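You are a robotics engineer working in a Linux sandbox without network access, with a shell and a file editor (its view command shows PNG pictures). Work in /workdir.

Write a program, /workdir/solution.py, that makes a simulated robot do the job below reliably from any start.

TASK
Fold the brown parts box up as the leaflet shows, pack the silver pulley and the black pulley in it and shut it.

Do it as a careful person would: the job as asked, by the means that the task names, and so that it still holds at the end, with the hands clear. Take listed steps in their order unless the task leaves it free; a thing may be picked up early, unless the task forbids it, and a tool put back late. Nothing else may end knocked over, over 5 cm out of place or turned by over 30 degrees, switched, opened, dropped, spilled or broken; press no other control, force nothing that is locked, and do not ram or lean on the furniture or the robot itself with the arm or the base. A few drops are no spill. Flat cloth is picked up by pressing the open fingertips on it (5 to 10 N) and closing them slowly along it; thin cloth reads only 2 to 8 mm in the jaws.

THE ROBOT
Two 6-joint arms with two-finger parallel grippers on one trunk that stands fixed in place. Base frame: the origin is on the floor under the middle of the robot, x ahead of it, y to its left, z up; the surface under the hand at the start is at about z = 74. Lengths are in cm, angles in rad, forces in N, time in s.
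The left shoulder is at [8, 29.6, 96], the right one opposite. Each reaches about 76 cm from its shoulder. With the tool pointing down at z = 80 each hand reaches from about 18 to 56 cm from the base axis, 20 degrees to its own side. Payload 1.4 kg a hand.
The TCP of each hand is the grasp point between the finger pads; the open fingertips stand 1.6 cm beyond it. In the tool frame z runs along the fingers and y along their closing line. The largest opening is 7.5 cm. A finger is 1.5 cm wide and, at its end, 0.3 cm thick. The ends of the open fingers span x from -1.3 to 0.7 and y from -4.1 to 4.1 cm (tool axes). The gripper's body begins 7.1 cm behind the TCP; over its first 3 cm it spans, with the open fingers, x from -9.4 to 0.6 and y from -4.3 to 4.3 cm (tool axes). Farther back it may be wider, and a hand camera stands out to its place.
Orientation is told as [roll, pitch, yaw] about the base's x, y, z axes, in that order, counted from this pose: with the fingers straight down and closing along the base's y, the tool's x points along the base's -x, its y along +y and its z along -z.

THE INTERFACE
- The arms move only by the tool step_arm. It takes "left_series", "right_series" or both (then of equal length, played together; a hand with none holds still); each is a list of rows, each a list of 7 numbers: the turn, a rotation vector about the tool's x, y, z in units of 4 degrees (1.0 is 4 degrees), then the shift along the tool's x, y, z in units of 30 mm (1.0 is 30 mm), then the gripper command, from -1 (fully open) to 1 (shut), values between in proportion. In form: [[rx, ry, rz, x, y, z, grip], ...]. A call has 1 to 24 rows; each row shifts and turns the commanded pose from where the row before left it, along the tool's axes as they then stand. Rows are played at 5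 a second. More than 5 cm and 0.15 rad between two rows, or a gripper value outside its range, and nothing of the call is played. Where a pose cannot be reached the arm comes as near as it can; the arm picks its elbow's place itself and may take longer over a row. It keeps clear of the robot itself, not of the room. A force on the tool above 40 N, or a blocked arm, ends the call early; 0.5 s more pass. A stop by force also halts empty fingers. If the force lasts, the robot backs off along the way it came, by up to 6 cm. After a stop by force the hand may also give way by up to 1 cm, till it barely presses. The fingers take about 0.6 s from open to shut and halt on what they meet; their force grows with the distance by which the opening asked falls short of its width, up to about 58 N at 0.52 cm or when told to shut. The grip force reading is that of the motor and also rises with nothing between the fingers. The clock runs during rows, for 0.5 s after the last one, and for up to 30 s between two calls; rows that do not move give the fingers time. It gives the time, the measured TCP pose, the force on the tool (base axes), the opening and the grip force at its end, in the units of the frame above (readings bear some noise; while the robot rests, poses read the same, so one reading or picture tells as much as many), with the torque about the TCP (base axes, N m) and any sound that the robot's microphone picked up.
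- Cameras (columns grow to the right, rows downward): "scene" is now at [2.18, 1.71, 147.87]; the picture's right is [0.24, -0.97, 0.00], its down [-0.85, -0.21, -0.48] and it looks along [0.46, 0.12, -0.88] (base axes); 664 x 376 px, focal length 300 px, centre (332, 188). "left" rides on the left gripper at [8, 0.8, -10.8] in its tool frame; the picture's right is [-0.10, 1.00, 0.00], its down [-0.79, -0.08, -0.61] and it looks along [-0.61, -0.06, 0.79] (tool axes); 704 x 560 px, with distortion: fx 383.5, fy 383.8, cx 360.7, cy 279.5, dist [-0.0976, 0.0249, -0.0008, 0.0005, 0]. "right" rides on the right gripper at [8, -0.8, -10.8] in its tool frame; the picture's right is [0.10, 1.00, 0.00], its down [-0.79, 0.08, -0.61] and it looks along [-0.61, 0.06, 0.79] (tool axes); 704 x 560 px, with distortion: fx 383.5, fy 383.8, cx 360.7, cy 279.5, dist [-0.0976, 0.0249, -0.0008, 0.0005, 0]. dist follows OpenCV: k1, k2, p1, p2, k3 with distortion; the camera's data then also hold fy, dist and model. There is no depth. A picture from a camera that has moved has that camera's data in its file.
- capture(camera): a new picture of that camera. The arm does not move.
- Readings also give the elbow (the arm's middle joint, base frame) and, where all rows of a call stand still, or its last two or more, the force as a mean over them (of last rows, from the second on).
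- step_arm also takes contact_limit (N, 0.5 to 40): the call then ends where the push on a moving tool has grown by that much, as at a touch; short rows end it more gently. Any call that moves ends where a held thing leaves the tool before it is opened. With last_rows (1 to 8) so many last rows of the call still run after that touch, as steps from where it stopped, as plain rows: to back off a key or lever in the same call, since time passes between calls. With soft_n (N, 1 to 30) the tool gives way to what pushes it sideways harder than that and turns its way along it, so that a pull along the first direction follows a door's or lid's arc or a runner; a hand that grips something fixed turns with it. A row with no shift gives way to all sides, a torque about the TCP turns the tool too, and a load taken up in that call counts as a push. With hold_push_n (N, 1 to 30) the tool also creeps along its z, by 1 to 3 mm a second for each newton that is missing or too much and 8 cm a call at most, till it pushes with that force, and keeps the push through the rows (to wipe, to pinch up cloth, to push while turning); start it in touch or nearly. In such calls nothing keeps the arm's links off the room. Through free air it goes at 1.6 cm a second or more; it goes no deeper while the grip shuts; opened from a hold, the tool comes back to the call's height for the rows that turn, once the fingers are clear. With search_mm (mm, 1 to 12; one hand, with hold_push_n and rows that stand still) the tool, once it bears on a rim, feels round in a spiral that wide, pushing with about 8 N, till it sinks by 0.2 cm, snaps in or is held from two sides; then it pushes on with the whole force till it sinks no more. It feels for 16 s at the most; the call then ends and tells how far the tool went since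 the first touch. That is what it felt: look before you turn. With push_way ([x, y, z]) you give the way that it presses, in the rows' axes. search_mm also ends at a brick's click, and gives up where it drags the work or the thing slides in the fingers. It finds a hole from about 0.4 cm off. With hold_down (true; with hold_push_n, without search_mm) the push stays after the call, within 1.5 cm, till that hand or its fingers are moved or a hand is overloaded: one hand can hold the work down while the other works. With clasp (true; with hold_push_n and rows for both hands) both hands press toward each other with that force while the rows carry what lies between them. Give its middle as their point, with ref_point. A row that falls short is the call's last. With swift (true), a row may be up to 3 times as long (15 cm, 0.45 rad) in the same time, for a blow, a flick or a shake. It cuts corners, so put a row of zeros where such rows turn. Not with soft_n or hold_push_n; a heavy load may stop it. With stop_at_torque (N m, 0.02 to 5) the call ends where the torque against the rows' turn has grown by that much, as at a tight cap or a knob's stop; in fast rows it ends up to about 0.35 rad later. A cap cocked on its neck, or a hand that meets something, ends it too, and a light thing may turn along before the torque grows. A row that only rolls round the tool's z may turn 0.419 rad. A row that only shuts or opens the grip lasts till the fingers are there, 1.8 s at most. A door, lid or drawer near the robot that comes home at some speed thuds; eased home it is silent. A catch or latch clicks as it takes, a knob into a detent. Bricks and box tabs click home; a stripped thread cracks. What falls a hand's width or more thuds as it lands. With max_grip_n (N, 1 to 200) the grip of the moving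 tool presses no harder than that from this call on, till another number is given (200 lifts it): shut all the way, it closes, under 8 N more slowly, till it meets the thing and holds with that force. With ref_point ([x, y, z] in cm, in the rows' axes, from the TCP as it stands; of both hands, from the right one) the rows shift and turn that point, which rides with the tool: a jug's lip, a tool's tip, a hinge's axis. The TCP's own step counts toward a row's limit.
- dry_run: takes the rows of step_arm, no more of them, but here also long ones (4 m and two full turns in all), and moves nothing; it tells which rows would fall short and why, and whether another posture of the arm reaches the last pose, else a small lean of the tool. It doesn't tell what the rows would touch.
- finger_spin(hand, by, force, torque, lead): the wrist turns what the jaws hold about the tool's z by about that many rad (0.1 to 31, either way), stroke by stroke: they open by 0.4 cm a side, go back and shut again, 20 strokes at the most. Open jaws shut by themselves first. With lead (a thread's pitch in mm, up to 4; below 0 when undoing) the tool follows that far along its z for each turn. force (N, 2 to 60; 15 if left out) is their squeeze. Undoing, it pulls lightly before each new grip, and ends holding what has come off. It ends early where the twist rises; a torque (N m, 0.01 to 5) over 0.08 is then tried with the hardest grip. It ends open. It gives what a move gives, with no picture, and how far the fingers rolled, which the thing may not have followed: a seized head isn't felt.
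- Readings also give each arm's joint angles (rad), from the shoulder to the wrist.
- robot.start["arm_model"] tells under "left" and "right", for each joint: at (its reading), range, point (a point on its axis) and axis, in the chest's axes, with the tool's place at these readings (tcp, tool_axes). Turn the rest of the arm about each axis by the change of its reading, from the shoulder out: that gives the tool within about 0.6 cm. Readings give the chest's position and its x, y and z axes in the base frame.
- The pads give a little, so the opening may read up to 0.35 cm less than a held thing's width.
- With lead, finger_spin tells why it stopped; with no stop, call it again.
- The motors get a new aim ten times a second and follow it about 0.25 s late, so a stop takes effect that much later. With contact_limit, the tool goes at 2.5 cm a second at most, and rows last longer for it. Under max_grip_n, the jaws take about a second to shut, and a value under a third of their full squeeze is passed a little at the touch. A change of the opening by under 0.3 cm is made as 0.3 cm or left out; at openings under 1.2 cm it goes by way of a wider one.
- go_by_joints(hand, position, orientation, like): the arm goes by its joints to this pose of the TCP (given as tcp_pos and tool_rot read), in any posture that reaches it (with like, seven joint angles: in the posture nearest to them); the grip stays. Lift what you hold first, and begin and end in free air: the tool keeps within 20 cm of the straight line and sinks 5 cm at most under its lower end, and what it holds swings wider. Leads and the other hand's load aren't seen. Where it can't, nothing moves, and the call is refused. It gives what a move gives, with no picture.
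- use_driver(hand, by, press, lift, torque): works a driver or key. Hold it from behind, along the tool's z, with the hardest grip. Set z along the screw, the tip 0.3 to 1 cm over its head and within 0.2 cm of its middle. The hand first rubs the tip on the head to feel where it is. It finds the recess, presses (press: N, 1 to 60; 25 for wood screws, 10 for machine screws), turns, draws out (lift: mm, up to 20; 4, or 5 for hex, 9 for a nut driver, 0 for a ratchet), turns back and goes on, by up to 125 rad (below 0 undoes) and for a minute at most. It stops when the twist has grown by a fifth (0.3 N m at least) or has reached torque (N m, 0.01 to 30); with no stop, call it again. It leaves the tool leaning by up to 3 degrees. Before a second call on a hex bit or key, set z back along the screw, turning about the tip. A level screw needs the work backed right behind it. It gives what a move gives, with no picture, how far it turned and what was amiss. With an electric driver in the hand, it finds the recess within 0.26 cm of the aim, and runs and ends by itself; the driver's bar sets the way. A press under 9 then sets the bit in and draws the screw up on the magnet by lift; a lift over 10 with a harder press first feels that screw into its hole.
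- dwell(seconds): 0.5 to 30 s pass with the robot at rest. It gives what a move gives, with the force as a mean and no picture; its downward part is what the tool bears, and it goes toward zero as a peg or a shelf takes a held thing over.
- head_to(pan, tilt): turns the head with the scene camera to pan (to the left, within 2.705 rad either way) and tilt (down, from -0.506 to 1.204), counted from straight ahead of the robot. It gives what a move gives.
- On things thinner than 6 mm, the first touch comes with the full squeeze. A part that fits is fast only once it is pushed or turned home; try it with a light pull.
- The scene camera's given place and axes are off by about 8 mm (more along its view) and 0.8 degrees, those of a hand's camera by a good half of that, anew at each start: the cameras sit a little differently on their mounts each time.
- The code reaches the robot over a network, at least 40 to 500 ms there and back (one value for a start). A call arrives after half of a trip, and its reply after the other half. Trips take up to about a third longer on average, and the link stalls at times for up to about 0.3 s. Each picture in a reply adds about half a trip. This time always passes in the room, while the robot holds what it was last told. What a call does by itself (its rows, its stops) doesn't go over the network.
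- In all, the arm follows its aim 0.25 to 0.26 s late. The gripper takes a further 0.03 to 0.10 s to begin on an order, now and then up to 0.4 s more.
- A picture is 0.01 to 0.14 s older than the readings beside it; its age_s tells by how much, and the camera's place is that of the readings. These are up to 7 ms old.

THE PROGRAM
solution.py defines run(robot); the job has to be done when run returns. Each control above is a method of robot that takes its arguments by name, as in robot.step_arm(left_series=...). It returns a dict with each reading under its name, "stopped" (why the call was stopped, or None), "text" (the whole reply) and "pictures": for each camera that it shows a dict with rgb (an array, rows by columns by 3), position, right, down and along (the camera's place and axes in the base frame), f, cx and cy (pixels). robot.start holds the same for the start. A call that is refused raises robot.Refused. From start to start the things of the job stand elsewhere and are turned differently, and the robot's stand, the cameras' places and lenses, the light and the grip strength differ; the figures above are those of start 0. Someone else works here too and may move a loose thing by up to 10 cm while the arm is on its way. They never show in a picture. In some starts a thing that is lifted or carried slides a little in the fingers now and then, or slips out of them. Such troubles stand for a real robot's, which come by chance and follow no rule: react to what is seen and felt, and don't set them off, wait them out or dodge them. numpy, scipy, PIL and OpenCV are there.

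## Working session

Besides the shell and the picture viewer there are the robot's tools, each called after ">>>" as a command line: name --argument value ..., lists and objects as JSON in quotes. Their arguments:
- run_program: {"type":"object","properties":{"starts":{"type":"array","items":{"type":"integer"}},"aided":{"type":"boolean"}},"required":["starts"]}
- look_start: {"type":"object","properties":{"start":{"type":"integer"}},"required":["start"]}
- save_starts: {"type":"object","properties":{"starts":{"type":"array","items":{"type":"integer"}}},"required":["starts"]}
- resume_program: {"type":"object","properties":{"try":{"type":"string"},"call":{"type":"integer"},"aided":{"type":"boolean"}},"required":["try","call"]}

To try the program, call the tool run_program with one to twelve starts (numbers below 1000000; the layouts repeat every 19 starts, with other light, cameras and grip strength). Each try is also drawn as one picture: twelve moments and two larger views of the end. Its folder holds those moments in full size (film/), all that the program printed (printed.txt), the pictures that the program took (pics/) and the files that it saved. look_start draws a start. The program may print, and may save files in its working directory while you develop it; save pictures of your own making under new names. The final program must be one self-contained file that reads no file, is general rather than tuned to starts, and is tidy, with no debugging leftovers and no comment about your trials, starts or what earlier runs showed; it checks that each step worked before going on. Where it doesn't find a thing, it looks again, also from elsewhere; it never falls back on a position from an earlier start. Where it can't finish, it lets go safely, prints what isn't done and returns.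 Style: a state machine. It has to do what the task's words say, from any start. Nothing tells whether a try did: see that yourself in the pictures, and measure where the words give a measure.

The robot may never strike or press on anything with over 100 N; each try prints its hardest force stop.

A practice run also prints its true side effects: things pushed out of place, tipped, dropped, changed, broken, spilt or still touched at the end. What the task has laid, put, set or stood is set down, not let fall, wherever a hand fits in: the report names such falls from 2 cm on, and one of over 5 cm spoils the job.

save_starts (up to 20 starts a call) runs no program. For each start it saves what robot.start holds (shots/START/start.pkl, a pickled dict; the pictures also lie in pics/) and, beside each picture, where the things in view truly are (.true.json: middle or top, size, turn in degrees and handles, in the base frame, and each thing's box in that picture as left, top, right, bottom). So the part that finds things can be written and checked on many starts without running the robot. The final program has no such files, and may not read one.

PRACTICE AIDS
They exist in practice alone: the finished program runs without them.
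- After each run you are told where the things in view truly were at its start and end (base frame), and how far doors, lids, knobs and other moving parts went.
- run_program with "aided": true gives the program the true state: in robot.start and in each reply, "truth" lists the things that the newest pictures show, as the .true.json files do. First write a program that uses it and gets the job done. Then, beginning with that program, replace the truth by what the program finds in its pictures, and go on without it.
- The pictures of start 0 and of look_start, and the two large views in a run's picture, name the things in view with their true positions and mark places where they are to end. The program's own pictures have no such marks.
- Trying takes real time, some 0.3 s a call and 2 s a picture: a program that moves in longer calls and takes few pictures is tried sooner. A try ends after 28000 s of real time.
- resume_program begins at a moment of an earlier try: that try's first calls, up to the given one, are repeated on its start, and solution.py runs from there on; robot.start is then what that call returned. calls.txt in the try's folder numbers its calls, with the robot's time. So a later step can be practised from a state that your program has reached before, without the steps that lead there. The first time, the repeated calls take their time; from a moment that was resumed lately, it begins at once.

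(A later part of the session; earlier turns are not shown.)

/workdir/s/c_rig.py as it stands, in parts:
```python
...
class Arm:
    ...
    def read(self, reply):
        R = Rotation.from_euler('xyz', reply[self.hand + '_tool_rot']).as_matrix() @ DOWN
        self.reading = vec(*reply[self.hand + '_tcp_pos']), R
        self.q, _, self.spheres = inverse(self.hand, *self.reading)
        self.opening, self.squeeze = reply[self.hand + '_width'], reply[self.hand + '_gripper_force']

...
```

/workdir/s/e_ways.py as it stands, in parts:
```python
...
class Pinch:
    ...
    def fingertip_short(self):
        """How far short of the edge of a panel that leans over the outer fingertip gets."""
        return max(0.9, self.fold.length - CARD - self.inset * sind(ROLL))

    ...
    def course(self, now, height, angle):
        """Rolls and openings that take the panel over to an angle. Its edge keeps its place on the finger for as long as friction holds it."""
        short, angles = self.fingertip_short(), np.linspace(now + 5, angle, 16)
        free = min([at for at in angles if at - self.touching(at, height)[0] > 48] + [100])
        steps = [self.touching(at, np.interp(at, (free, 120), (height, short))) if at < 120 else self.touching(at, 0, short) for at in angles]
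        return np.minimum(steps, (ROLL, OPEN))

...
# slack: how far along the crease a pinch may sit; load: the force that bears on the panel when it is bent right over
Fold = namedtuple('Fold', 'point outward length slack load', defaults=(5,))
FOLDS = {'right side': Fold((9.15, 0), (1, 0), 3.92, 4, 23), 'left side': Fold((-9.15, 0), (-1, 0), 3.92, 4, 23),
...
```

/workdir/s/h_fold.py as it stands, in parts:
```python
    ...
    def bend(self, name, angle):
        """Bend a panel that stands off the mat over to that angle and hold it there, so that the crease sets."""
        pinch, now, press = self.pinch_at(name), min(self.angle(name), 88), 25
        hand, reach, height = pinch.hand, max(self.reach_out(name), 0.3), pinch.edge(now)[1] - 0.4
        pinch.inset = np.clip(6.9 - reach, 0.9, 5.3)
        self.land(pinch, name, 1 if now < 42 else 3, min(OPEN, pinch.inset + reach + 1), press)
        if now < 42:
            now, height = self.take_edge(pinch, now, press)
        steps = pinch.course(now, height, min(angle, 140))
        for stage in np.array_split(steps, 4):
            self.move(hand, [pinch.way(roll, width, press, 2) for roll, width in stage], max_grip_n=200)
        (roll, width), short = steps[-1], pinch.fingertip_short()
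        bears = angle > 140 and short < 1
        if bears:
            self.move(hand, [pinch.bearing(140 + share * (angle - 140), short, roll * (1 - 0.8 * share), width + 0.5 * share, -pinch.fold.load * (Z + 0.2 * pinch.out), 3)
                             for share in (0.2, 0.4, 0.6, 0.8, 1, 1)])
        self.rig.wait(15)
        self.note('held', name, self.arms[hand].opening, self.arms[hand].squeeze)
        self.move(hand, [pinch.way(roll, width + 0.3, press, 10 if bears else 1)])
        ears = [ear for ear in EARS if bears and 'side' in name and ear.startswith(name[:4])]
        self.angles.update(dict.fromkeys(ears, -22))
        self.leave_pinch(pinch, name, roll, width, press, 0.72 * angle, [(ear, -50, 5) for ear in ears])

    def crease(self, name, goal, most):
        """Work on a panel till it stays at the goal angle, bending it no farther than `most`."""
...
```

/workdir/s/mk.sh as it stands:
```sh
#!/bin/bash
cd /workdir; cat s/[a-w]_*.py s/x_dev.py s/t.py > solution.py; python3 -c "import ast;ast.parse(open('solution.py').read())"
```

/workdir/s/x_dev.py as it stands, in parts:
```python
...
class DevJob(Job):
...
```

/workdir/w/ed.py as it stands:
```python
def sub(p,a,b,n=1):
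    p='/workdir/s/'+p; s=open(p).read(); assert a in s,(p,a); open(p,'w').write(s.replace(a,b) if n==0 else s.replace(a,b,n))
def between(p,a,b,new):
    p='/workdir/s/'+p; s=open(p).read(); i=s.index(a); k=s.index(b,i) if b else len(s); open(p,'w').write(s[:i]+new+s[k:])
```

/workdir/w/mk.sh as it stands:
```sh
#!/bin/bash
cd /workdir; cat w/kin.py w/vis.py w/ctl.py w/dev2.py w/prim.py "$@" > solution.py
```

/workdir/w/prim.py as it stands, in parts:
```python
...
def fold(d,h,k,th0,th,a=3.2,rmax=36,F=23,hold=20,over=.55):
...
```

```bash
cd /workdir; grep -n "def bend_over" -A42 s_bak151/h_fold.py | cut -c1-220; cat s/k_states.py
```

```text
89:    def bend_over(self, name, angle, force=23):
90-        """Bend a panel that stands well up over to that angle and bear on it there, so that the crease sets."""
91-        pinch, now, press = self.pinch_at(name), min(self.angle(name), 88), 24
92-        hand, arm, (out, height) = pinch.hand, self.arms[pinch.hand], pinch.edge(now)
93-        pinch.inset = min(5.3, 6.8 - out)
94-        short = pinch.fingertip_short()
95-        self.land(pinch, name, 3, min(OPEN, pinch.inset + max(out, 0.3) + 1), press)
96-        roll, width = self.push_over(pinch, now, height - 0.4, min(angle, 140), press)
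97-        if angle > 140 and short < 1:
98-            self.move(hand, [pinch.bearing(140 + share * (angle - 140), short, roll * (1 - 0.8 * share), width + 0.5 * share, -force * (Z + 0.2 * pinch.out), 3)
99-                             for share in (0.2, 0.4, 0.6, 0.8, 1, 1)])
100-        self.rig.wait(15)
101-        self.note('held', name, arm.opening, arm.squeeze)
102-        self.move(hand, [pinch.way(roll, width + 0.3, press, 10)])
103-        ears = [ear for ear in EARS if 'side' in name and ear.startswith(name[:4]) and short < 1]
104-        self.angles.update(dict.fromkeys(ears, -22))
105-        self.leave_pinch(pinch, name, roll, width, press, 0.72 * angle, [(ear, -50, 5) for ear in ears])
106-
107-    def crease(self, name, goal, most):
108-        """Work on a panel till it stays at the goal angle, bending it no farther than `most`."""
109-        for _ in range(8):
110-            now = self.angle(name)
111-            if now >= goal:
112-                return
113-            if now < 9:
114-                self.bite(name)
115-            elif now < 33:
116-                self.lift(name, min(most, 118))
117-            else:
118-                self.bend_over(name, most)
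119-            self.mark(name)
120-        raise Setback(f'the {name} does not stay up')
121-
122-    def fold_ear(self, name, goal=150):
123-        """Sweep an ear round with the shut fingertips and hold it there. Its side wall is leant out before,
124-        so that the ear clears the floor, and is set upright again once both its ears are in."""
125-        side, start = name.split()[0] + ' side', min(self.angles[name], 60) - (25 if self.angles[name] < 20 else 35)
126-        last = all(self.angles[ear] > 60 for ear in EARS if ear != name and ear.startswith(name[:4]))
127-        sweeps = [Sweep(name, hand, R, follow) for hand in SIGN for R, _ in upright_tools((0, 14, 25)) for follow in (0, 0.3, 0.6)]
128-        options = [(s.hand, [s.way(start, lift=6)] + [s.way(a) for a in (start, 20, 80, goal)], s.penalty()) for s in sweeps]
129-        i, (holder, hold) = self.pick_with_holder(options, [(x, y) for x in (-4, 4) for y in (-12, -4, 4, 14, 22)], 'the ' + name)
130-        sweep, hand, way = sweeps[i], sweeps[i].hand, sweeps[i].way
131-        self.note('ear', hand, holder, hold.tip, sweep.R[:, 2], sweep.R[:, 0], sweep.follow, options[i][2])
    # ---- the states

    def learn_hands(self):
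        self.calibrate_scene()
        for hand in SIGN:
            self.calibrate(hand, 9)

    def centre(self):
        self.choose_home()
        self.note('home', self.home)
        self.slide_to(Frame.on_table(*self.home))
        self.calibrate_scene()
        for hand in SIGN:
            self.calibrate(hand, 4)

    def raise_sides(self):
        for name in ('right side', 'left side'):
            self.crease(name, 85, 155)

    def fold_ears(self):
        for name in EARS:
            self.repeat(lambda: self.fold_ear(name), lambda: self.angles[name] > 76, f'the {name} does not stay in')
            self.mark(name)

    def bend_hem(self):
        self.crease('inner wall', 38, 118)
        self.repeat(self.crease_top, lambda: self.angle('inner wall') > 70, 'the wall top does not stay bent')

    def close_front(self):
        self.crease('front wall', 27, 62)
        self.repeat(self.lock, lambda: self.angles['front wall'] > 82, 'the front wall does not lock')

    def fold_lid_panels(self):
        self.crease('flap', 48, 105)
        for name in ('left wing', 'right wing'):
            self.crease(name, 88, 165)

    def stand_back_wall(self):
        self.repeat(self.raise_back, lambda: self.angles['back wall'] + self.angles['lid'] > 18, 'the back wall does not stay up')

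    def shut(self):
        self.close_lid()

    def repeat(self, step, done, trouble):
        for _ in range(3):
            if not done():
                step()
        if not done():
            raise Setback(trouble)

    def withdraw(self):
        """Set down what is held, and draw both hands back from whatever they touch."""
        hand, self.load = self.load, None
        if hand and self.arms[hand].opening > 1:
            tip, R = self.arms[hand].actual()
            self.set_down(hand, Way(self.box.into(vec(*tip[:2], TABLE + grip_offset(R)[2])), self.box.R.T @ R), OPEN)
        for hand in sorted(SIGN, key=lambda hand: self.arms[hand].width == OPEN):
            if self.arms[hand].actual()[0][2] < TABLE + 22:
                with suppress(Setback):
                    self.rig.retreat(hand)
        self.rig.rest()

    def run(self, state='survey'):
        setbacks = 0
        while state:
            step, touches, after = STATES[state]
            try:
                if setbacks:
                    self.withdraw()
                    if self.rig.bench:
                        self.sense(None, touches)
                step(self)
                state, setbacks = after, 0
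                self.mark(f'> {state}')
            except Setback as setback:
                print(f'{state}: {setback}')
                setbacks += 1
                self.mark('setback')
                if setbacks > self.patience:
                    return


SIDES = [(name, 0, 100) for name in ('left side', 'right side')]
HEM = [('inner wall', 0, 100), ('wall top', 0, 100)]
LID = [('back wall', 0, 95), ('lid', -10, 95)]
# name: what is done, the creases that it may change (with their range), the next state
STATES = {
    'survey': (Job.survey, [], 'learn the hands'),
    'learn the hands': (Job.learn_hands, [], 'clear the pulleys away'),
    'clear the pulleys away': (Job.clear_away, [], 'centre the blank'),
    'centre the blank': (Job.centre, [], 'raise the sides'),
    'raise the sides': (Job.raise_sides, SIDES, 'fold the ears'),
    'fold the ears': (Job.fold_ears, SIDES + [(name, -50, 115) for name in EARS], 'bend the hem'),
    'bend the hem': (Job.bend_hem, HEM, 'close the front'),
    'close the front': (Job.close_front, [('front wall', 0, 100)] + HEM, 'fold the flap and wings'),
    'fold the flap and wings': (Job.fold_lid_panels, [(name, 0, 115) for name in ('flap', 'left wing', 'right wing')], 'raise the back wall'),
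    'raise the back wall': (Job.stand_back_wall, LID, 'pack the pulleys'),
    'pack the pulleys': (Job.pack, [], 'shut the lid'),
    'shut the lid': (Job.shut, LID, None),
}
```

```bash
cd /workdir; cat > w/e.py <<'EOF'
exec(open('/workdir/w/ed.py').read())
sub('h_fold.py', """        steps = pinch.course(now, height, min(angle, 140))
""", """        short = pinch.fingertip_short()
        bears = pinch.fold.load and short < 1
        steps = pinch.course(now, height, min(angle, 140) if bears or short >= 1 else angle)
""")
sub('h_fold.py', """        (roll, width), short = steps[-1], pinch.fingertip_short()
        bears = angle > 140 and short < 1
""", """        roll, width = steps[-1]
""")
sub('h_fold.py', "if bears and 'side' in name and ear", "if bears and ear")
sub('e_ways.py', "defaults=(5,)", "defaults=(0,)")
EOF
python3 w/e.py; cat > s/t.py <<'EOF'
def run(robot):
    j=DevJob(robot,'154_start7',641)
    j.verbose=True
    j.crease('right wing',92,165)
    j.crease('left wing',92,165)
EOF
sh s/mk.sh; cat s/x_dev.py
```

```text
import pickle, glob, copy
np.set_printoptions(precision=2,suppress=True,linewidth=200)
SHORT={'left side':'LS','right side':'RS','left front ear':'LFE','right front ear':'RFE','left back ear':'LBE','right back ear':'RBE','front wall':'FW','wall top':'WT','inner wall':'IW','back wall':'BW','lid':'LID','left wing':'LW','right wing':'RW','flap':'FL'}
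QUIET=[]
_print=print
def print(*a,**k):
    if OFFLINE: _print(*a,**k)
    else:
        with open('log.txt','a') as f: _print(*a,file=f,**k)
OFFLINE='OFFLINE' in globals()
STD=('clock','left_','right_','chest','head pan','left joints','right joints','stops so far')
def notes(r): return ' | '.join(l for l in r['text'].split('\n') if not l.startswith(STD))
def true_state(r):
    A={}; box=None; P={}
    for t in r.get('truth') or []:
        n=t['name']; m=n[16:].replace('lid ','') if n[16:]!='lid' else 'lid'
        if n=='brown parts box': box=(*t['centre'],t['yaw'],t['tilt'])
        elif m in SHORT: A[m]=t['now']
        elif 'pulley' in n: P[n.split()[0]]=t['centre']
    return box,A,P
def true_frame(r):
    T={t['name']:t for t in r['truth']}; a=[];b=[]
    for n,k,v in (('','centre',(0,0)),(' left side','pivot',(-9.15,0)),(' right side','pivot',(9.15,0)),(' front wall','pivot',(0,-8.16)),(' back wall','pivot',(0,8.16))):
        n='brown parts box'+n
        if n in T: a.append(complex(*v)); b.append(complex(*T[n][k][:2]))
    if len(a)<2: return None
    a=np.array(a);b=np.array(b); z=np.sum((b-b.mean())*np.conj(a-a.mean())); z/=abs(z); c=b.mean()-z*a.mean()
    return Frame.on_table(c.real,c.imag,math.degrees(np.angle(z)))
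def true_text(r):
    box,A,P=true_state(r)
    return ' '.join(f'{SHORT[k]}={A[k]:.0f}' for k in SHORT if k in A and abs(A[k])>1.5 and SHORT[k] not in QUIET)+' B'+str(box).replace(' ','')
class DevJob(Job):
    verbose=False; patience=2
    def __init__(s,robot,run=None,k=0):
        super().__init__(robot); s.k=k; s.r=robot.start; s.states={}; call=s.rig.call
        def logged(name,**kw):
            try: r=call(name,**kw)
            finally: s.k+=1
            s.r={**s.r,**r}
            if name!='capture' and notes(r) and name!='go_by_joints': print('   NOTE',s.k,notes(r)[:250])
            if s.verbose and name=="step_arm": s.show(*[h for h in SIGN if h+"_series" in kw and s.box.into(s.arms[h].goal[0])[2]<5.9 and not (s.arms[h].width==OPEN and s.verbose==2)])
            return r
        s.rig.call=logged
        if run: s.restore(run,k)
    def show(s,*hands):
        for h in hands:
            a=s.arms[h]; tip,R=a.actual()
            print(' ',s.k,h[0],'to',s.box.into(a.goal[0]),'err',(tip-a.goal[0])@s.box.R,(np.degrees(rotvec(R@a.goal[1].T))@s.box.R).round(1),'w%.1f/%.1f g%.1f'%(a.opening,a.width,a.squeeze),'F',(np.array(s.r[h+'_ft_force'])@s.box.R).round(0),true_text(s.r))
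    def mark(s,label=''):
        s.states[s.k]=copy.deepcopy(plain(({h:dict(a.__dict__) for h,a in s.arms.items()},{k:v for k,v in s.__dict__.items() if k not in('rig','arms','r','states','k','verbose','raw','tA','tB')},s.rig.bench)))
        pickle.dump(s.states,open('states2.pkl','wb')); print('MARK',s.k,label,'t=%.0f'%s.r['clock'],true_text(s.r))
    def restore(s,run,k):
        A,D,s.rig.bench=unplain(pickle.load(open(glob.glob(f'/workdir/runs/{run}*/states2.pkl')[0],'rb')))[k]; s.__dict__.update(D)
        for h in A: s.arms[h].__dict__.update({'trim':NONE,**A[h]})
    def note(s,*a): print(s.k,*[round(float(v),2) if isinstance(v,float) else v for v in a],true_text(s.r) if a[0]=='held' else '')
    trust=True
    def view(s,camera):
        v=super().view(camera); s.raw.append(dict(cam=camera,pic=dict(s.r['pictures'][camera]),eye=v.camera)); s.tA.update(true_state(s.r)[1]); s.tB=true_frame(s.r) or s.tB
        return v
    raw=[]; tA={}; tB=None
    def sense(s,hand=None,changed=()):
        s.raw=[]; s.tA={}; before=(s.box,dict(s.angles))
        try: views=super().sense(hand,changed)
        finally: pickle.dump(plain(dict(raw=s.raw,before=before,changed=changed,box=s.tB,angles=s.tA)),open(f'sense_{s.k:03d}.pkl','wb'))
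        bad={k:(s.angles[k],v) for k,v in s.tA.items() if abs(s.angles[k]-v)>3.5 and k not in('wall top','inner wall')}
        if 'wall top' in s.tA and 'inner wall' in s.tA and abs(s.angle('inner wall')-s.tA['wall top']-s.tA['inner wall'])>4: bad.update({k:(s.angles[k],s.tA[k]) for k in('wall top','inner wall')})
        sh=Shape(s.angles); ag=[v.agreement(sh)[0] for v in views]
        if any(abs(a-b)>6 for a,b in bad.values()) or changed or s.verbose or ag[0].mean()<0.25: print('  see',s.k,hand,(s.tB.into(s.box.p) if s.tB else None),' '.join('%d/%.2f'%(len(a),a.mean()) for a in ag if len(a)),*[f'{SHORT[n]}={s.angles[n]:.0f}' for n,_,_ in changed],*[f'BAD {SHORT[k]} {a:.0f} true {b:.0f}' for k,(a,b) in bad.items()])
        if s.trust:
            if 'wall top' in s.tA and 'inner wall' in s.tA and abs(s.angles['wall top']-s.tA['wall top'])>7: s.angles.update({k:s.tA[k] for k in('wall top','inner wall')}); bad.pop('wall top',0); bad.pop('inner wall',0)
            for k,(a,b) in bad.items():
                if abs(a-b)>7: s.angles[k]=b
        return views
    def drag(s,goal):
        super().drag(goal); s.mark('dragged')
    def truth(s):
        s.rig.call('capture',camera='scene'); s.box=true_frame(s.r) or s.box; s.angles.update(true_state(s.r)[1])
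    def calibrate(s,hand,height):
        super().calibrate(hand,height); s.note('  true box',s.tB and s.tB.into(s.box.p),s.tB and s.box.yaw-s.tB.yaw)
    def set_scene(s):
        s.scene=None; s.truth(); v=s.view('scene'); v.play=vec(.015,.015,.06,1.5,1.5,1); fit_box([v],s.angles,dict.fromkeys(s.angles,0.01),(24,12,6,3,2))
        s.scene=Frame(s.box.R@v.box.R.T@v.camera.R,s.box.out(v.box.into(v.camera.p)))
def plain(o):
    if isinstance(o,Bench): return ('@nt','mkbench',[plain(o.__dict__)])
    if isinstance(o,tuple) and hasattr(o,'_fields'): return ('@nt',type(o).__name__,[plain(v) for v in o])
    if isinstance(o,dict): return {k:plain(v) for k,v in o.items()}
    if isinstance(o,(list,tuple)): return type(o)(plain(v) for v in o)
    return o
def unplain(o):
    if isinstance(o,tuple) and len(o)==3 and isinstance(o[0],str) and o[0]=='@nt': return globals()[o[1]](*[unplain(v) for v in o[2]])
    if isinstance(o,dict): return {k:unplain(v) for k,v in o.items()}
    if isinstance(o,(list,tuple)): return type(o)(unplain(v) for v in o)
    return o
def mkbench(d):
    b=Bench.__new__(Bench); b.__dict__.update(d); return b
```

>>> resume_program --try "154_start7" --call 641 --aided true

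```text
start 7: the program crashed; ended at 1988 s after 154 calls; force stops 0; side effects: none; picture: runs/155_start7/film.png
truly, at the start (base frame, cm): brown parts box middle [42.1, 16.7, 74.1], turned 5.0 degrees; silver pulley middle [63.1, -7.9, 75.3], turned -171.0 degrees; brown parts box inside top [42.1, 16.8, 74.3], turned 5.0 degrees; black pulley middle [42.4, -9.2, 75.3], turned -85.0 degrees; brown parts box left back ear middle [30.3, 25.7, 74.1], turned to 0.0 degrees (shut 90.0, open 0.0); brown parts box left side middle [31.1, 15.7, 74.1], turned to 0.0 degrees (shut 90.0, open 0.0); brown parts box back wall middle [41.3, 26.8, 74.1], turned to -0.0 degrees (shut 90.0, open 0.0); brown parts box left lid wing middle [30.3, 35.7, 74.1], turned to 0.0 degrees (shut 90.0, open 0.0); brown parts box lid middle [40.5, 36.3, 74.1], turned to 0.0 degrees (shut 90.0, open 0.0); brown parts box left front ear middle [32.0, 5.5, 74.1], turned to 0.0 degrees (shut 90.0, open 0.0); brown parts box front wall middle [43.0, 6.6, 74.1], turned to -0.0 degrees (shut 90.0, open 0.0); brown parts box right back ear middle [52.3, 27.6, 74.1], turned to 0.0 degrees (shut 90.0, open 0.0); brown parts box wall top middle [43.2, 4.3, 74.1], turned to 0.0 degrees (shut 90.0, open 0.0); brown parts box right side middle [53.2, 17.6, 74.1], turned to 0.0 degrees (shut 90.0, open 0.0); brown parts box inner wall middle [43.4, 2.1, 74.1], turned to 0.0 degrees (shut 90.0, open 0.0); brown parts box right lid wing middle [50.6, 37.4, 74.1], turned to 0.0 degrees (shut 90.0, open 0.0)
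truly, at the end (base frame, cm): brown parts box middle [43.6, 7.9, 74.2], turned 1.0 degrees; silver pulley middle [48.7, -24.8, 75.3], turned 176.0 degrees; brown parts box inside top [43.6, 8.0, 74.3], turned 1.0 degrees; black pulley middle [36.5, -24.9, 75.3], turned -84.0 degrees; brown parts box left lid wing middle [34.8, 27.7, 75.6], turned to 98.2 degrees (shut 90.0, open 0.0); brown parts box lid middle [43.3, 27.6, 74.1], turned to 0.0 degrees (shut 90.0, open 0.0); brown parts box back wall middle [43.4, 18.0, 74.2], turned to -0.0 degrees (shut 90.0, open 0.0); brown parts box lid flap middle [43.1, 36.1, 75.4], turned to 56.4 degrees (shut 90.0, open 0.0); brown parts box right lid wing middle [51.8, 28.0, 75.6], turned to 95.8 degrees (shut 90.0, open 0.0); brown parts box left side middle [34.4, 7.7, 76.1], turned to 88.8 degrees (shut 90.0, open 0.0); brown parts box right side middle [52.7, 8.0, 76.1], turned to 89.9 degrees (shut 90.0, open 0.0); brown parts box wall top middle [43.7, 0.0, 78.1], turned to 79.4 degrees (shut 90.0, open 0.0)
truly, parts that move: brown parts box left back ear turns from 90 (shut) to 0 (open) degrees: 0 at the start, 0 to 0 on the way, 0 at the end; brown parts box left side turns from 90 (shut) to 0 (open) degrees: 0 at the start, 0 to 88.9 on the way, 88.8 at the end; brown parts box back wall turns from 90 (shut) to 0 (open) degrees: -0 at the start, -0.1 to -0 on the way, -0 at the end; brown parts box left lid wing turns from 90 (shut) to 0 (open) degrees: 0 at the start, 0 to 163.5 on the way, 98.2 at the end; brown parts box lid turns from 90 (shut) to 0 (open) degrees: 0 at the start, 0 to 0.1 on the way, 0 at the end; brown parts box left front ear turns from 90 (shut) to 0 (open) degrees: 0 at the start,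 0 to 0 on the way, 0 at the end; brown parts box front wall turns from 90 (shut) to 0 (open) degrees: -0 at the start, -0 to -0 on the way, -0 at the end; brown parts box right back ear turns from 90 (shut) to 0 (open) degrees: 0 at the start, 0 to 88.8 on the way, 88.5 at the end
Traceback (most recent call last):
  File "solution.py", line 1830, in run
    j.crease('left wing',92,165)
    ~~~~~~~~^^^^^^^^^^^^^^^^^^^^
  File "solution.py", line 1405, in crease
    raise Setback(f'the {name} does not stay up')
<run_path>.Setback: the left wing does not stay up
```

```bash
cd /workdir; W=150 w/lg 155 | cut -c1-150
```

```text
== /workdir/runs/155_start7
641 pinch right wing left [ 8.68 23.3   0.3 ] 0.0 
  see 644 left [-0.17 -0.8  -0.37] 309/0.52 569/0.56 BAD FL 51 true 56 BAD RS 86 true 90
  645 l to [ 8.48 23.3   0.37] err [ 0.02 -0.18 -0.37] [-0.4  0.3 -0.2] w7.5/7.5 g0.1 F [ 2. -0. 24.] LS=89 RS=90 RBE=88 WT=79 IW=99 RW=20 FL=56 B(43.
  646 l to [ 8.35 23.3   0.36] err [ 0.13 -0.18 -0.32] [-0.4 -0.3 -0.2] w7.5/7.3 g0.0 F [ 2. -0. 23.] LS=89 RS=90 RBE=88 WT=79 IW=99 RW=20 FL=56 B(43.
  647 l to [ 8.18 23.3   0.36] err [ 0.1  -0.18 -0.32] [-0.4 -0.2 -0.1] w7.1/6.9 g0.0 F [ 0. -0. 23.] LS=89 RS=90 RBE=88 WT=79 IW=99 RW=20 FL=56 B(43.
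  648 l to [ 8.   23.3   0.36] err [ 0.14 -0.14 -0.32] [-0.5 -0.1 -0.2] w6.8/6.6 g16.3 F [ 1.  0. 23.] LS=89 RS=90 RBE=88 WT=79 IW=99 RW=20 FL=56 B(43
  649 l to [ 8.21 23.3   0.59] err [-0.01 -0.16 -0.34] [-0.7 -0.   0. ] w6.1/0.0 g10.0 F [-3.  1. 23.] LS=89 RS=90 RBE=88 WT=79 IW=99 RW=29 FL=56 B(43
  650 l to [ 8.35 23.3   0.77] err [-0.14 -0.29 -0.34] [-0.6  0.7 -0.2] w5.7/0.0 g9.1 F [ 1. -1. 24.] LS=89 RS=90 RBE=88 WT=79 IW=99 RW=36 FL=56 B(42.
  651 l to [ 8.42 23.3   0.92] err [-0.44 -0.21 -0.49] [-0.6  1.5 -0.1] w5.3/0.0 g3.0 F [ 1.  0. 24.] LS=89 RS=90 RBE=88 WT=79 IW=99 RW=41 FL=56 B(42.
651 holding 46.27 2.72 0.79 
  652 l to [ 8.12 23.3   1.3 ] err [-0.58 -0.27 -0.46] [-0.6  1.8 -0.3] w4.8/4.8 g2.0 F [-2.  0. 25.] LS=89 RS=90 RBE=88 WT=79 IW=99 RW=60 FL=56 B(42.
  653 l to [ 7.59 23.3   1.41] err [-0.06 -0.3  -0.14] [-0.6  0.4 -0.3] w3.9/3.9 g2.9 F [-2.  1. 17.] LS=89 RS=90 RBE=88 WT=79 IW=99 RW=67 FL=56 B(42.
   NOTE 654 stopped in row 8 (left hand): the held thing left the tool; the commanded pose is now the measured one
  654 l to [ 7.12 23.3   1.14] err [ 1.36 -0.29  0.82] [-0.5 -3.1 -0.2] w2.6/2.9 g0.2 F [ 1. -1. -0.] LS=89 RS=90 RBE=88 WT=79 IW=99 RW=34 FL=56 B(42.
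  656 l to [ 6.69 23.3   0.83] err [ 0.41 -0.57 -0.09] [-1.1 -0.7 -1.1] w1.8/1.8 g0.0 F [ 1. -0. 13.] LS=89 RS=90 RBE=88 WT=79 IW=99 RW=34 FL=56 B(42.
657 held right wing 1.75 0.0 LS=89 RS=90 RBE=88 WT=79 IW=99 RW=34 FL=56 B(42.3,8.4,74.2,4.0,0)
  658 l to [ 6.81 23.3   0.92] err [ 0.42 -0.51 -0.09] [-1.1 -1.  -1.1] w2.0/2.1 g0.0 F [ 0. -0. 12.] LS=89 RS=90 RBE=88 WT=79 IW=99 RW=34 FL=56 B(42.
  see 661 left [-0.19 -0.67 -0.46] 338/0.33 644/0.52 RW=36 BAD FL 52 true 56 BAD RBE 85 true 88 BAD RS 83 true 90 BAD WT 74 true 79 BAD IW 98 true 99
MARK 661 right wing t=1633 LS=89 RS=90 RBE=88 WT=79 IW=99 RW=34 FL=56 B(42.3,8.4,74.2,4.0,0)
661 pinch right wing left [ 8.68 23.3   0.3 ] 0.0 
  see 664 left [-0.13 -0.92 -0.36] 374/0.41 633/0.50 BAD FL 51 true 56 BAD WT 73 true 79 BAD IW 97 true 99
  665 l to [ 8.07 23.3   0.37] err [-0.01 -0.17 -0.5 ] [-0.5  0.5  0.1] w7.5/7.5 g0.2 F [ 2.  0. 23.] LS=89 RS=90 RBE=88 WT=79 IW=99 RW=34 FL=56 B(42.
  666 l to [ 7.96 23.3   0.36] err [ 0.09 -0.11 -0.46] [-0.4  0.1  0.2] w7.5/7.3 g0.1 F [ 2.  0. 22.] LS=89 RS=90 RBE=88 WT=79 IW=99 RW=34 FL=56 B(42.
  667 l to [ 7.79 23.3   0.36] err [-0.   -0.14 -0.49] [-0.5  0.1  0.1] w6.9/6.9 g0.1 F [ 1. -0. 24.] LS=89 RS=90 RBE=88 WT=79 IW=99 RW=34 FL=56 B(42.
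  668 l to [ 7.61 23.3   0.36] err [ 0.14 -0.13 -0.47] [-0.5 -0.2  0.2] w6.8/6.6 g12.8 F [ 0.  0. 22.] LS=89 RS=90 RBE=88 WT=79 IW=99 RW=34 FL=56 B(42
668 holding 36.09 4.17 1.58 
  669 l to [ 7.45 23.3   0.9 ] err [-0.02 -0.15 -0.41] [-0.4  0.5  0.2] w6.0/6.0 g1.0 F [ 1. -1. 23.] LS=89 RS=90 RBE=88 WT=79 IW=99 RW=60 FL=56 B(42.
  670 l to [ 6.66 23.3   1.27] err [-0.06 -0.15 -0.44] [-0.7  0.5  0. ] w4.8/4.7 g0.0 F [ 0.  1. 21.] LS=89 RS=90 RBE=88 WT=79 IW=99 RW=86 FL=56 B(42.
  671 l to [ 5.9  23.3   1.11] err [ 0.24 -0.2  -0.43] [-1.1 -0.4 -0.1] w3.2/3.2 g0.1 F [ 2.  1. 17.] LS=89 RS=90 RBE=88 WT=79 IW=99 RW=111 FL=56 B(42
  672 l to [ 5.53 23.3   0.59] err [ 0.72 -0.06 -0.34] [-0.1 -2.  -0.1] w2.3/2.1 g3.3 F [-1.  1. 19.] LS=89 RS=90 RBE=88 WT=79 IW=99 RW=132 FL=56 B(42
673 held right wing 2.28 3.4 LS=89 RS=90 RBE=88 WT=79 IW=99 RW=132 FL=56 B(42.3,8.4,74.2,5.0,0)
  674 l to [ 5.67 23.3   0.63] err [ 0.6  -0.09 -0.4 ] [ 0.  -1.2 -0.1] w2.3/2.4 g3.0 F [-3. -0. 20.] LS=89 RS=90 RBE=88 WT=79 IW=99 RW=134 FL=56 B(42
  see 677 left [-0.24 -0.8  -0.38] 356/0.35 635/0.52 RW=78 BAD FL 50 true 56 BAD RBE 84 true 88 BAD WT 73 true 79 BAD IW 97 true 99
MARK 677 right wing t=1675 LS=89 RS=90 RBE=88 WT=79 IW=99 RW=79 FL=56 B(42.2,8.4,74.2,5.0,0)
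677 pinch right wing left [ 8.68 23.3   0.3 ] 0.0 
  see 680 left [-0.24 -0.81 -0.37] 369/0.34 622/0.54 BAD FL 50 true 56 BAD RBE 84 true 88 BAD WT 72 true 79 BAD IW 96 true 99
  681 l to [ 6.85 23.3   0.48] err [ 0.08 -0.28 -0.47] [-0.6 -0.2 -0.1] w6.9/7.0 g0.2 F [ 2. -0. 22.] LS=89 RS=90 RBE=88 WT=79 IW=99 RW=79 FL=56 B(42.
  682 l to [ 6.05 23.3   0.92] err [-0.01 -0.24 -0.45] [-0.9  0.2 -0. ] w5.3/5.5 g0.0 F [-0. -1. 22.] LS=89 RS=90 RBE=88 WT=79 IW=99 RW=99 FL=56 B(42.
  683 l to [ 5.51 23.3   1.22] err [-0.15 -0.23 -0.44] [-0.9  0.7 -0.2] w4.7/4.6 g0.1 F [-1.  0. 22.] LS=89 RS=90 RBE=88 WT=79 IW=99 RW=115 FL=56 B(42
  684 l to [ 5.18 23.3   0.96] err [-0.07 -0.21 -0.41] [-0.6 -0.1 -0.2] w3.8/3.8 g0.1 F [-4. -0. 21.] LS=89 RS=90 RBE=88 WT=79 IW=99 RW=138 FL=56 B(42
  685 l to [ 4.97 23.3   0.59] err [ 0.07 -0.11 -0.44] [-0.2 -0.6 -0. ] w3.1/3.2 g0.0 F [-4.  1. 23.] LS=89 RS=90 RBE=88 WT=79 IW=99 RW=160 FL=56 B(42
686 held right wing 3.14 0.1 LS=89 RS=90 RBE=88 WT=79 IW=99 RW=160 FL=56 B(42.2,8.4,74.2,5.0,0)
  687 l to [ 5.12 23.3   0.61] err [ 0.12 -0.11 -0.42] [-0.2 -0.6 -0.2] w3.5/3.5 g0.0 F [-1.  0. 20.] LS=89 RS=90 RBE=88 WT=79 IW=99 RW=154 FL=56 B(42
  see 690 left [-0.2  -0.78 -0.33] 323/0.41 621/0.53 RW=96 BAD FL 50 true 56 BAD RBE 84 true 88
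MARK 690 right wing t=1712 LS=89 RS=90 RBE=88 WT=79 IW=99 RW=96 FL=56 B(42.2,8.4,74.2,5.0,0)
690 pinch left wing left [-8.68 18.3   0.3 ] 0.0 
  see 694 left [-0.31 -0.44 -0.47] 255/0.44 548/0.61 BAD RBE 82 true 88 BAD RS 84 true 90
  695 l to [-10.53  18.3    1.2 ] err [ 0.07 -0.06  0.1 ] [-0.1 -0.1  0.1] w4.2/4.1 g0.0 F [-0.  0.  1.] LS=89 RS=90 RBE=88 WT=79 IW=99 RW=96 FL=56 B(
  696 l to [-9.23 18.3   0.  ] err [-0.38  0.05  0.15] [-0.2  0.1 -0. ] w4.2/4.1 g1.2 F [-7.  2.  8.] LS=89 RS=90 RBE=88 WT=79 IW=99 RW=96 FL=56 B(43.
  697 l to [-9.74 18.3   0.13] err [-0.45  0.19 -0.2 ] [ 0.5  0.7 -0.2] w4.2/4.1 g0.0 F [-3.  0. 24.] LS=89 RS=90 RBE=88 WT=79 IW=99 RW=96 FL=56 B(43.
  698 l to [-9.74 18.3   0.13] err [-0.6   0.15 -0.2 ] [ 0.5  0.8 -0.6] w3.9/0.0 g19.5 F [-5.  1. 26.] LS=89 RS=90 RBE=88 WT=79 IW=99 RW=96 FL=56 B(42
  699 l to [-9.33 18.3   1.33] err [ 1.    0.02 -1.07] [ 0.6 -3.   0.3] w0.0/0.0 g8.2 F [ 3. -1. 18.] LS=89 RS=90 RBE=88 WT=79 IW=99 RW=96 FL=56 B(42.
699 held left wing 0.0 LS=89 RS=90 RBE=88 WT=79 IW=99 RW=96 FL=56 B(42.8,8.1,74.2,4.0,0)
  see 702 left [-0.31 -0.42 -0.7 ] 219/0.44 561/0.56 LW=-0 BAD RS 84 true 90
MARK 702 left wing t=1745 LS=89 RS=90 WT=79 IW=99 RW=96 FL=56 B(42.8,8.1,74.2,4.0,0)
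702 pinch left wing left [-8.68 18.3   0.3 ] 0.0 
  see 705 left [-0.28 -0.39 -0.54] 247/0.46 549/0.60 BAD RW 92 true 96 BAD RS 83 true 90
  706 l to [-10.53  18.3    1.2 ] err [ 0.15 -0.17  0.3 ] [-0.1 -0.2 -0.2] w4.2/4.1 g0.2 F [ 0. -0.  0.] LS=89 RS=90 WT=79 IW=99 RW=96 FL=56 B(42.8,8.
  707 l to [-9.23 18.3   0.  ] err [-1.32 -0.01  0.34] [-0.5  2.1 -0.2] w4.1/4.1 g0.0 F [-11.   2.  16.] LS=89 RS=90 WT=79 IW=99 RW=96 FL=56 B(43.1,8.
  708 l to [-9.74 18.3   0.13] err [-1.46  0.17 -0.1 ] [-0.2  2.4 -0.3] w4.1/4.1 g0.1 F [-4.  1. 30.] LS=89 RS=90 WT=79 IW=99 RW=96 FL=56 B(43.1,8.1,7
  709 l to [-9.74 18.3   0.13] err [-1.12  0.1  -0.12] [-0.2  1.7 -0.2] w3.0/0.0 g23.1 F [-3.  1. 28.] LS=89 RS=90 WT=79 IW=99 RW=96 FL=56 B(43.0,8.1,
  710 l to [-8.95 18.3   1.09] err [-1.24  0.01  0.12] [ 0.2  2.2 -0.3] w2.8/0.0 g22.5 F [ 1.  0. 22.] LS=89 RS=90 WT=79 IW=99 LW=39 RW=96 FL=56 B(43.
711 held left wing 2.77 LS=89 RS=90 WT=79 IW=99 LW=39 RW=96 FL=56 B(43.0,8.1,74.2,4.0,0)
  see 714 left [-0.29 -0.39 -0.71] 226/0.43 541/0.59 LW=17 BAD RS 83 true 90
MARK 714 left wing t=1776 LS=89 RS=90 WT=79 IW=99 LW=18 RW=96 FL=56 B(43.0,8.1,74.2,4.0,0)
714 pinch left wing left [-8.68 18.3   0.3 ] 0.0 
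  see 717 left [-0.25 -0.43 -0.47] 253/0.48 528/0.60 BAD RS 84 true 90
  718 l to [-8.53 18.3   0.37] err [-0.77  0.16  0.  ] [0.5 1.2 0.1] w7.5/7.5 g0.1 F [ 1. -0. 22.] LS=89 RS=90 WT=79 IW=99 LW=18 RW=96 FL=56 B(43.0,8.
  719 l to [-8.4  18.3   0.36] err [-0.97  0.2  -0.11] [0.6 1.7 0.1] w7.5/7.2 g0.1 F [-1. -0. 24.] LS=89 RS=90 WT=79 IW=99 LW=18 RW=96 FL=56 B(43.0,8.
  720 l to [-8.23 18.3   0.36] err [-0.93  0.16 -0.1 ] [0.6 1.4 0.1] w7.0/6.9 g0.6 F [-2.  1. 23.] LS=89 RS=90 WT=79 IW=99 LW=18 RW=96 FL=56 B(43.0,8.
  721 l to [-8.05 18.3   0.36] err [-1.1   0.16 -0.06] [0.6 1.8 0.1] w6.8/6.5 g14.9 F [-1.  0. 24.] LS=89 RS=90 WT=79 IW=99 LW=20 RW=96 FL=56 B(43.0,8
  722 l to [-8.22 18.3   0.59] err [-0.94  0.13  0.  ] [ 0.8  1.6 -0. ] w6.3/0.0 g12.9 F [ 1.  1. 23.] LS=89 RS=90 WT=79 IW=99 LW=28 RW=96 FL=56 B(43.
  723 l to [-8.34 18.3   0.78] err [-0.79  0.26  0.01] [0.7 1.3 0.2] w5.6/0.0 g9.7 F [ 1. -0. 24.] LS=89 RS=90 WT=79 IW=99 LW=35 RW=96 FL=56 B(43.1,8.
  724 l to [-8.54 18.3   0.92] err [-0.5   0.21  0.04] [0.7 0.8 0. ] w5.3/0.0 g5.3 F [ 1.  0. 24.] LS=89 RS=90 WT=79 IW=99 LW=41 RW=96 FL=56 B(43.1,8.
  725 l to [-8.51 18.3   1.06] err [-0.42  0.21 -0.02] [ 1.   0.7 -0.1] w5.0/0.0 g4.7 F [ 1.  1. 24.] LS=89 RS=90 WT=79 IW=99 LW=44 RW=96 FL=56 B(43.2
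  726 l to [-8.56 18.3   1.16] err [-0.28  0.27 -0.03] [ 1.1  0.2 -0.3] w4.3/0.0 g3.2 F [ 2. -0. 24.] LS=89 RS=90 WT=79 IW=99 LW=44 RW=96 FL=56 B(43.3
726 holding 51.04 1.71 0.64 
  727 l to [-8.54 18.3   1.45] err [0.1  0.26 0.12] [ 0.8 -0.6 -0.3] w3.9/3.9 g0.0 F [ 3.  1. 20.] LS=89 RS=90 WT=79 IW=99 LW=25 RW=96 FL=56 B(43.3,8.
  728 l to [-8.31 18.3   1.28] err [0.1  0.24 0.06] [ 0.8 -0.6 -0.3] w3.1/3.3 g0.0 F [ 2.  0. 20.] LS=89 RS=90 WT=79 IW=99 LW=25 RW=96 FL=56 B(43.2,8.
  729 l to [-7.83 18.3   0.93] err [-0.13  0.27  0.18] [ 0.6  0.  -0.3] w2.3/2.1 g0.0 F [ 2.  0. 18.] LS=89 RS=90 WT=79 IW=99 LW=25 RW=96 FL=56 B(43.2
  730 l to [-7.43 18.3   0.64] err [-0.15  0.28  0.13] [ 0.6  0.1 -0.3] w1.0/1.1 g0.0 F [ 4.  1. 16.] LS=89 RS=90 WT=79 IW=99 LW=25 RW=96 FL=56 B(43.1
731 held left wing 1.02 0.1 LS=89 RS=90 WT=79 IW=99 LW=25 RW=96 FL=56 B(43.1,8.1,74.2,3.0,0)
  732 l to [-7.55 18.3   0.72] err [-0.21  0.27  0.12] [ 0.6  0.4 -0.3] w1.4/1.4 g0.1 F [ 5.  1. 18.] LS=89 RS=90 WT=79 IW=99 LW=25 RW=96 FL=56 B(43.1
  see 735 left [-0.33 -0.45 -0.65] 236/0.44 542/0.61 LW=25 BAD RS 84 true 90
MARK 735 left wing t=1825 LS=89 RS=90 WT=79 IW=99 LW=25 RW=96 FL=56 B(43.1,8.1,74.2,3.0,0)
735 pinch left wing left [-8.68 19.55  0.3 ] 0.0 
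  see 738 left [-0.2  -0.33 -0.66] 248/0.44 529/0.63 BAD RW 92 true 96 BAD RS 85 true 90
  739 l to [-8.38 19.55  0.37] err [-0.92  0.06 -0.08] [ 0.2  1.5 -0. ] w7.5/7.5 g0.0 F [-0.  0. 24.] LS=89 RS=90 WT=79 IW=99 LW=25 RW=96 FL=56 B(43.1
  740 l to [-8.26 19.55  0.36] err [-1.    0.12 -0.02] [0.2 1.6 0.1] w7.5/7.3 g0.1 F [-2.  1. 24.] LS=89 RS=90 WT=79 IW=99 LW=25 RW=96 FL=56 B(43.1,8.
  741 l to [-8.09 19.55  0.36] err [-0.89  0.06 -0.01] [ 0.2  1.4 -0. ] w7.0/6.9 g5.8 F [-2.  0. 24.] LS=89 RS=90 WT=79 IW=99 LW=25 RW=96 FL=56 B(43.1
  742 l to [-8.01 19.55  0.6 ] err [-0.92  0.08  0.04] [ 0.2  2.  -0. ] w6.5/0.0 g11.7 F [-0.  0. 25.] LS=89 RS=90 WT=79 IW=99 LW=37 RW=96 FL=56 B(43.
  743 l to [-8.03 19.55  0.8 ] err [-0.83  0.12  0.06] [ 0.3  1.2 -0. ] w6.0/0.0 g6.2 F [-0.  1. 25.] LS=89 RS=90 WT=79 IW=99 LW=44 RW=96 FL=56 B(43.1
743 holding 45.86 3.48 1.03 
  744 l to [-7.63 19.55  1.24] err [-0.5   0.07  0.17] [ 0.1  0.8 -0. ] w5.3/5.2 g0.1 F [-0.  3. 26.] LS=89 RS=90 WT=79 IW=99 LW=66 RW=96 FL=56 B(43.1
  745 l to [-6.88 19.55  1.37] err [-0.98  0.07  0.24] [ 0.1  1.6 -0. ] w4.1/4.0 g2.0 F [ 0.  0. 21.] LS=89 RS=90 WT=79 IW=99 LW=87 RW=96 FL=56 B(43.1
   NOTE 746 stopped in row 8 (left hand): the held thing left the tool; the commanded pose is now the measured one
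  746 l to [-6.23 19.55  1.05] err [-3.19  0.    1.43] [-0.7  7.7 -0.8] w2.6/2.5 g0.0 F [-3. -1.  1.] LS=89 RS=90 WT=79 IW=99 LW=43 RW=96 FL=56 B(43.6
  748 l to [-5.88 19.55  0.59] err [-2.56  0.26  0.19] [ 0.5  5.7 -0.9] w1.4/1.5 g0.0 F [ 4. -1. 23.] LS=89 RS=90 WT=79 IW=99 LW=31 RW=96 FL=56 B(43.6
749 held left wing 1.35 0.0 LS=89 RS=90 WT=79 IW=99 LW=31 RW=96 FL=56 B(43.6,7.9,74.2,1.0,0)
  750 l to [-6.02 19.55  0.65] err [-2.58  0.28  0.21] [ 0.4  5.5 -0.8] w1.7/1.8 g0.0 F [ 3.  0. 24.] LS=89 RS=90 WT=79 IW=99 LW=30 RW=96 FL=56 B(43.6
  see 753 left [-0.29 -0.42 -0.62] 290/0.29 593/0.59 LW=33 BAD RS 84 true 90
MARK 753 left wing t=1871 LS=89 RS=90 WT=79 LW=33 RW=96 FL=56 B(43.7,7.8,74.2,1.0,0)
753 pinch left wing left [-8.68 18.3   0.3 ] 0.0 
  see 756 left [-0.3  -0.48 -0.42] 327/0.34 588/0.61 BAD RW 92 true 96 BAD RS 83 true 90
  757 l to [-8.17 18.3   0.37] err [-0.67  0.13 -0.05] [ 0.6  1.2 -0.2] w7.5/7.5 g0.1 F [-1.  1. 22.] LS=89 RS=90 WT=79 LW=33 RW=96 FL=56 B(43.7,7.8,7
  758 l to [-8.06 18.3   0.36] err [-0.85  0.17 -0.19] [ 0.6  1.6 -0.1] w7.5/7.3 g0.1 F [-2.  1. 24.] LS=89 RS=90 WT=79 LW=33 RW=96 FL=56 B(43.7,7.8,7
  759 l to [-7.88 18.3   0.36] err [-0.87  0.17 -0.09] [ 0.6  1.8 -0.1] w7.0/6.9 g11.7 F [-1.  0. 25.] LS=89 RS=90 WT=79 LW=33 RW=96 FL=56 B(43.7,7.8,
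  760 l to [-7.8 18.3  0.6] err [-0.88  0.12 -0.03] [ 0.4  1.8 -0.1] w6.4/0.0 g9.4 F [ 0.  0. 25.] LS=89 RS=90 WT=79 LW=44 RW=96 FL=56 B(43.7,7.8,74.2
760 holding 46.68 4.03 1.43 
  761 l to [-7.35 18.3   1.09] err [-0.65  0.15  0.03] [0.3 1.1 0.1] w5.5/5.6 g2.7 F [ 0. -1. 24.] LS=89 RS=90 WT=79 LW=71 RW=96 FL=56 B(43.7,7.8,74.2
  762 l to [-6.58 18.3   1.3 ] err [-0.64  0.12  0.13] [0.1 1.3 0.1] w4.5/4.4 g0.1 F [ 1.  0. 25.] LS=89 RS=90 WT=79 LW=95 RW=96 FL=56 B(43.7,7.8,74.2
  763 l to [-5.93 18.3   1.07] err [-0.7   0.12  0.15] [0.2 1.7 0.2] w3.0/3.0 g0.0 F [ 5.  1. 22.] LS=89 RS=90 WT=79 LW=122 RW=96 FL=56 B(43.7,7.8,74.
  764 l to [-5.6  18.3   0.59] err [-1.18  0.11  0.06] [ 0.2  2.9 -0. ] w2.0/2.0 g0.0 F [ 4. -0. 24.] LS=89 RS=90 WT=79 LW=153 RW=96 FL=56 B(43.7,7.8,
765 held left wing 2.05 0.1 LS=89 RS=90 WT=79 LW=153 RW=96 FL=56 B(43.7,7.8,74.2,1.0,0)
  766 l to [-5.75 18.3   0.63] err [-1.19  0.12  0.07] [ 0.2  2.7 -0.1] w2.3/2.3 g0.1 F [ 3. -0. 25.] LS=89 RS=90 WT=79 LW=145 RW=96 FL=56 B(43.7,7.8,
  see 769 left [-0.32 -0.35 -0.4 ] 287/0.41 520/0.60 LW=89 BAD RS 84 true 90
MARK 769 left wing t=1913 LS=89 RS=90 WT=79 LW=91 RW=96 FL=56 B(43.7,7.8,74.2,1.0,0)
769 pinch left wing left [-8.68 18.3   0.3 ] 0.0 
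  see 772 left [-0.35 -0.36 -0.  ] 295/0.46 506/0.63 BAD RW 92 true 96 BAD RS 84 true 90
  773 l to [-6.68 18.3   0.47] err [-0.79  0.21 -0.21] [ 0.8  1.1 -0. ] w6.6/6.6 g0.0 F [-2. -1. 24.] LS=89 RS=90 WT=79 LW=91 RW=96 FL=56 B(43.7,7.8,7
  774 l to [-5.84 18.3   0.93] err [-0.62  0.11 -0.14] [ 0.6  0.9 -0.1] w5.2/5.1 g0.0 F [ 1.  0. 24.] LS=89 RS=90 WT=79 LW=106 RW=96 FL=56 B(43.7,7.9,
  775 l to [-5.42 18.3   1.17] err [-0.62  0.08 -0.14] [ 0.3  1.3 -0.1] w4.5/4.4 g0.0 F [ 2. -0. 24.] LS=89 RS=90 WT=79 LW=123 RW=96 FL=56 B(43.6,7.9,
  776 l to [-5.15 18.3   0.92] err [-0.71  0.08 -0.12] [ 0.4  1.6 -0.1] w3.9/3.7 g0.0 F [ 4.  0. 23.] LS=89 RS=90 WT=79 LW=140 RW=96 FL=56 B(43.6,7.9,
  777 l to [-4.97 18.3   0.59] err [-0.68  0.15 -0.19] [ 0.5  1.4 -0.1] w3.2/3.2 g0.0 F [ 3. -1. 24.] LS=89 RS=90 WT=79 LW=162 RW=96 FL=56 B(43.6,7.9,
778 held left wing 3.23 0.1 LS=89 RS=90 WT=79 LW=162 RW=96 FL=56 B(43.6,7.9,74.2,1.0,0)
  779 l to [-5.12 18.3   0.61] err [-0.68  0.11 -0.2 ] [ 0.5  1.3 -0.1] w3.5/3.5 g0.0 F [ 4. -1. 24.] LS=89 RS=90 WT=79 LW=159 RW=96 FL=56 B(43.6,7.9,
  see 782 left [-0.1  -0.3  -0.14] 297/0.43 507/0.56 LW=91 BAD LW 91 true 98 BAD RW 92 true 96 BAD RS 84 true 90
MARK 782 left wing t=1950 LS=89 RS=90 WT=79 LW=98 RW=96 FL=56 B(43.6,7.9,74.2,1.0,0)
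782 pinch left wing left [-8.68 18.3   0.3 ] 0.0 
  see 785 left [-0.09 -0.36 -0.18] 258/0.40 511/0.59 BAD RW 92 true 96 BAD RS 84 true 90
  786 l to [-6.68 18.3   0.47] err [-0.66  0.09 -0.12] [ 0.6  1.2 -0.1] w6.5/6.6 g0.1 F [ 0.  2. 25.] LS=89 RS=90 WT=79 LW=98 RW=96 FL=56 B(43.6,7.9,7
  787 l to [-5.84 18.3   0.93] err [-0.48  0.08 -0.11] [0.3 0.7 0.1] w5.0/5.1 g0.1 F [ 1.  1. 24.] LS=89 RS=90 WT=79 LW=123 RW=96 FL=56 B(43.6,7.9,74.
  788 l to [-5.42 18.3   1.17] err [-0.4   0.07  0.  ] [0.2 0.6 0.2] w4.6/4.4 g0.1 F [ 2. -1. 25.] LS=89 RS=90 WT=79 LW=126 RW=96 FL=56 B(43.6,7.9,74.
  789 l to [-5.15 18.3   0.92] err [-0.44  0.07 -0.08] [0.3 1.  0.1] w3.6/3.7 g0.1 F [ 4. -1. 25.] LS=89 RS=90 WT=79 LW=149 RW=96 FL=56 B(43.6,7.9,74.
  790 l to [-4.97 18.3   0.59] err [-0.56  0.09 -0.07] [0.3 1.5 0. ] w3.3/3.2 g0.1 F [ 5. -1. 23.] LS=89 RS=90 WT=79 LW=164 RW=96 FL=56 B(43.6,7.9,74.
791 held left wing 3.3 0.1 LS=89 RS=90 WT=79 LW=164 RW=96 FL=56 B(43.6,7.9,74.2,1.0,0)
  792 l to [-5.12 18.3   0.61] err [-0.56  0.14 -0.09] [0.2 1.3 0.1] w3.6/3.5 g0.0 F [ 1.  0. 24.] LS=89 RS=90 WT=79 LW=160 RW=96 FL=56 B(43.6,7.9,74.
  see 795 left [-0.18 -0.31 -0.13] 296/0.44 501/0.54 LW=92 BAD LW 92 true 98 BAD RW 92 true 96 BAD LS 92 true 89 BAD RS 84 true 90
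MARK 795 left wing t=1988 LS=89 RS=90 WT=79 LW=98 RW=96 FL=56 B(43.6,7.9,74.2,1.0,0)
    j.crease('left wing',92,165)
    ~~~~~~~~^^^^^^^^^^^^^^^^^^^^
  File "solution.py", line 1405, in crease
    raise Setback(f'the {name} does not stay up')
<run_path>.Setback: the left wing does not stay up
```

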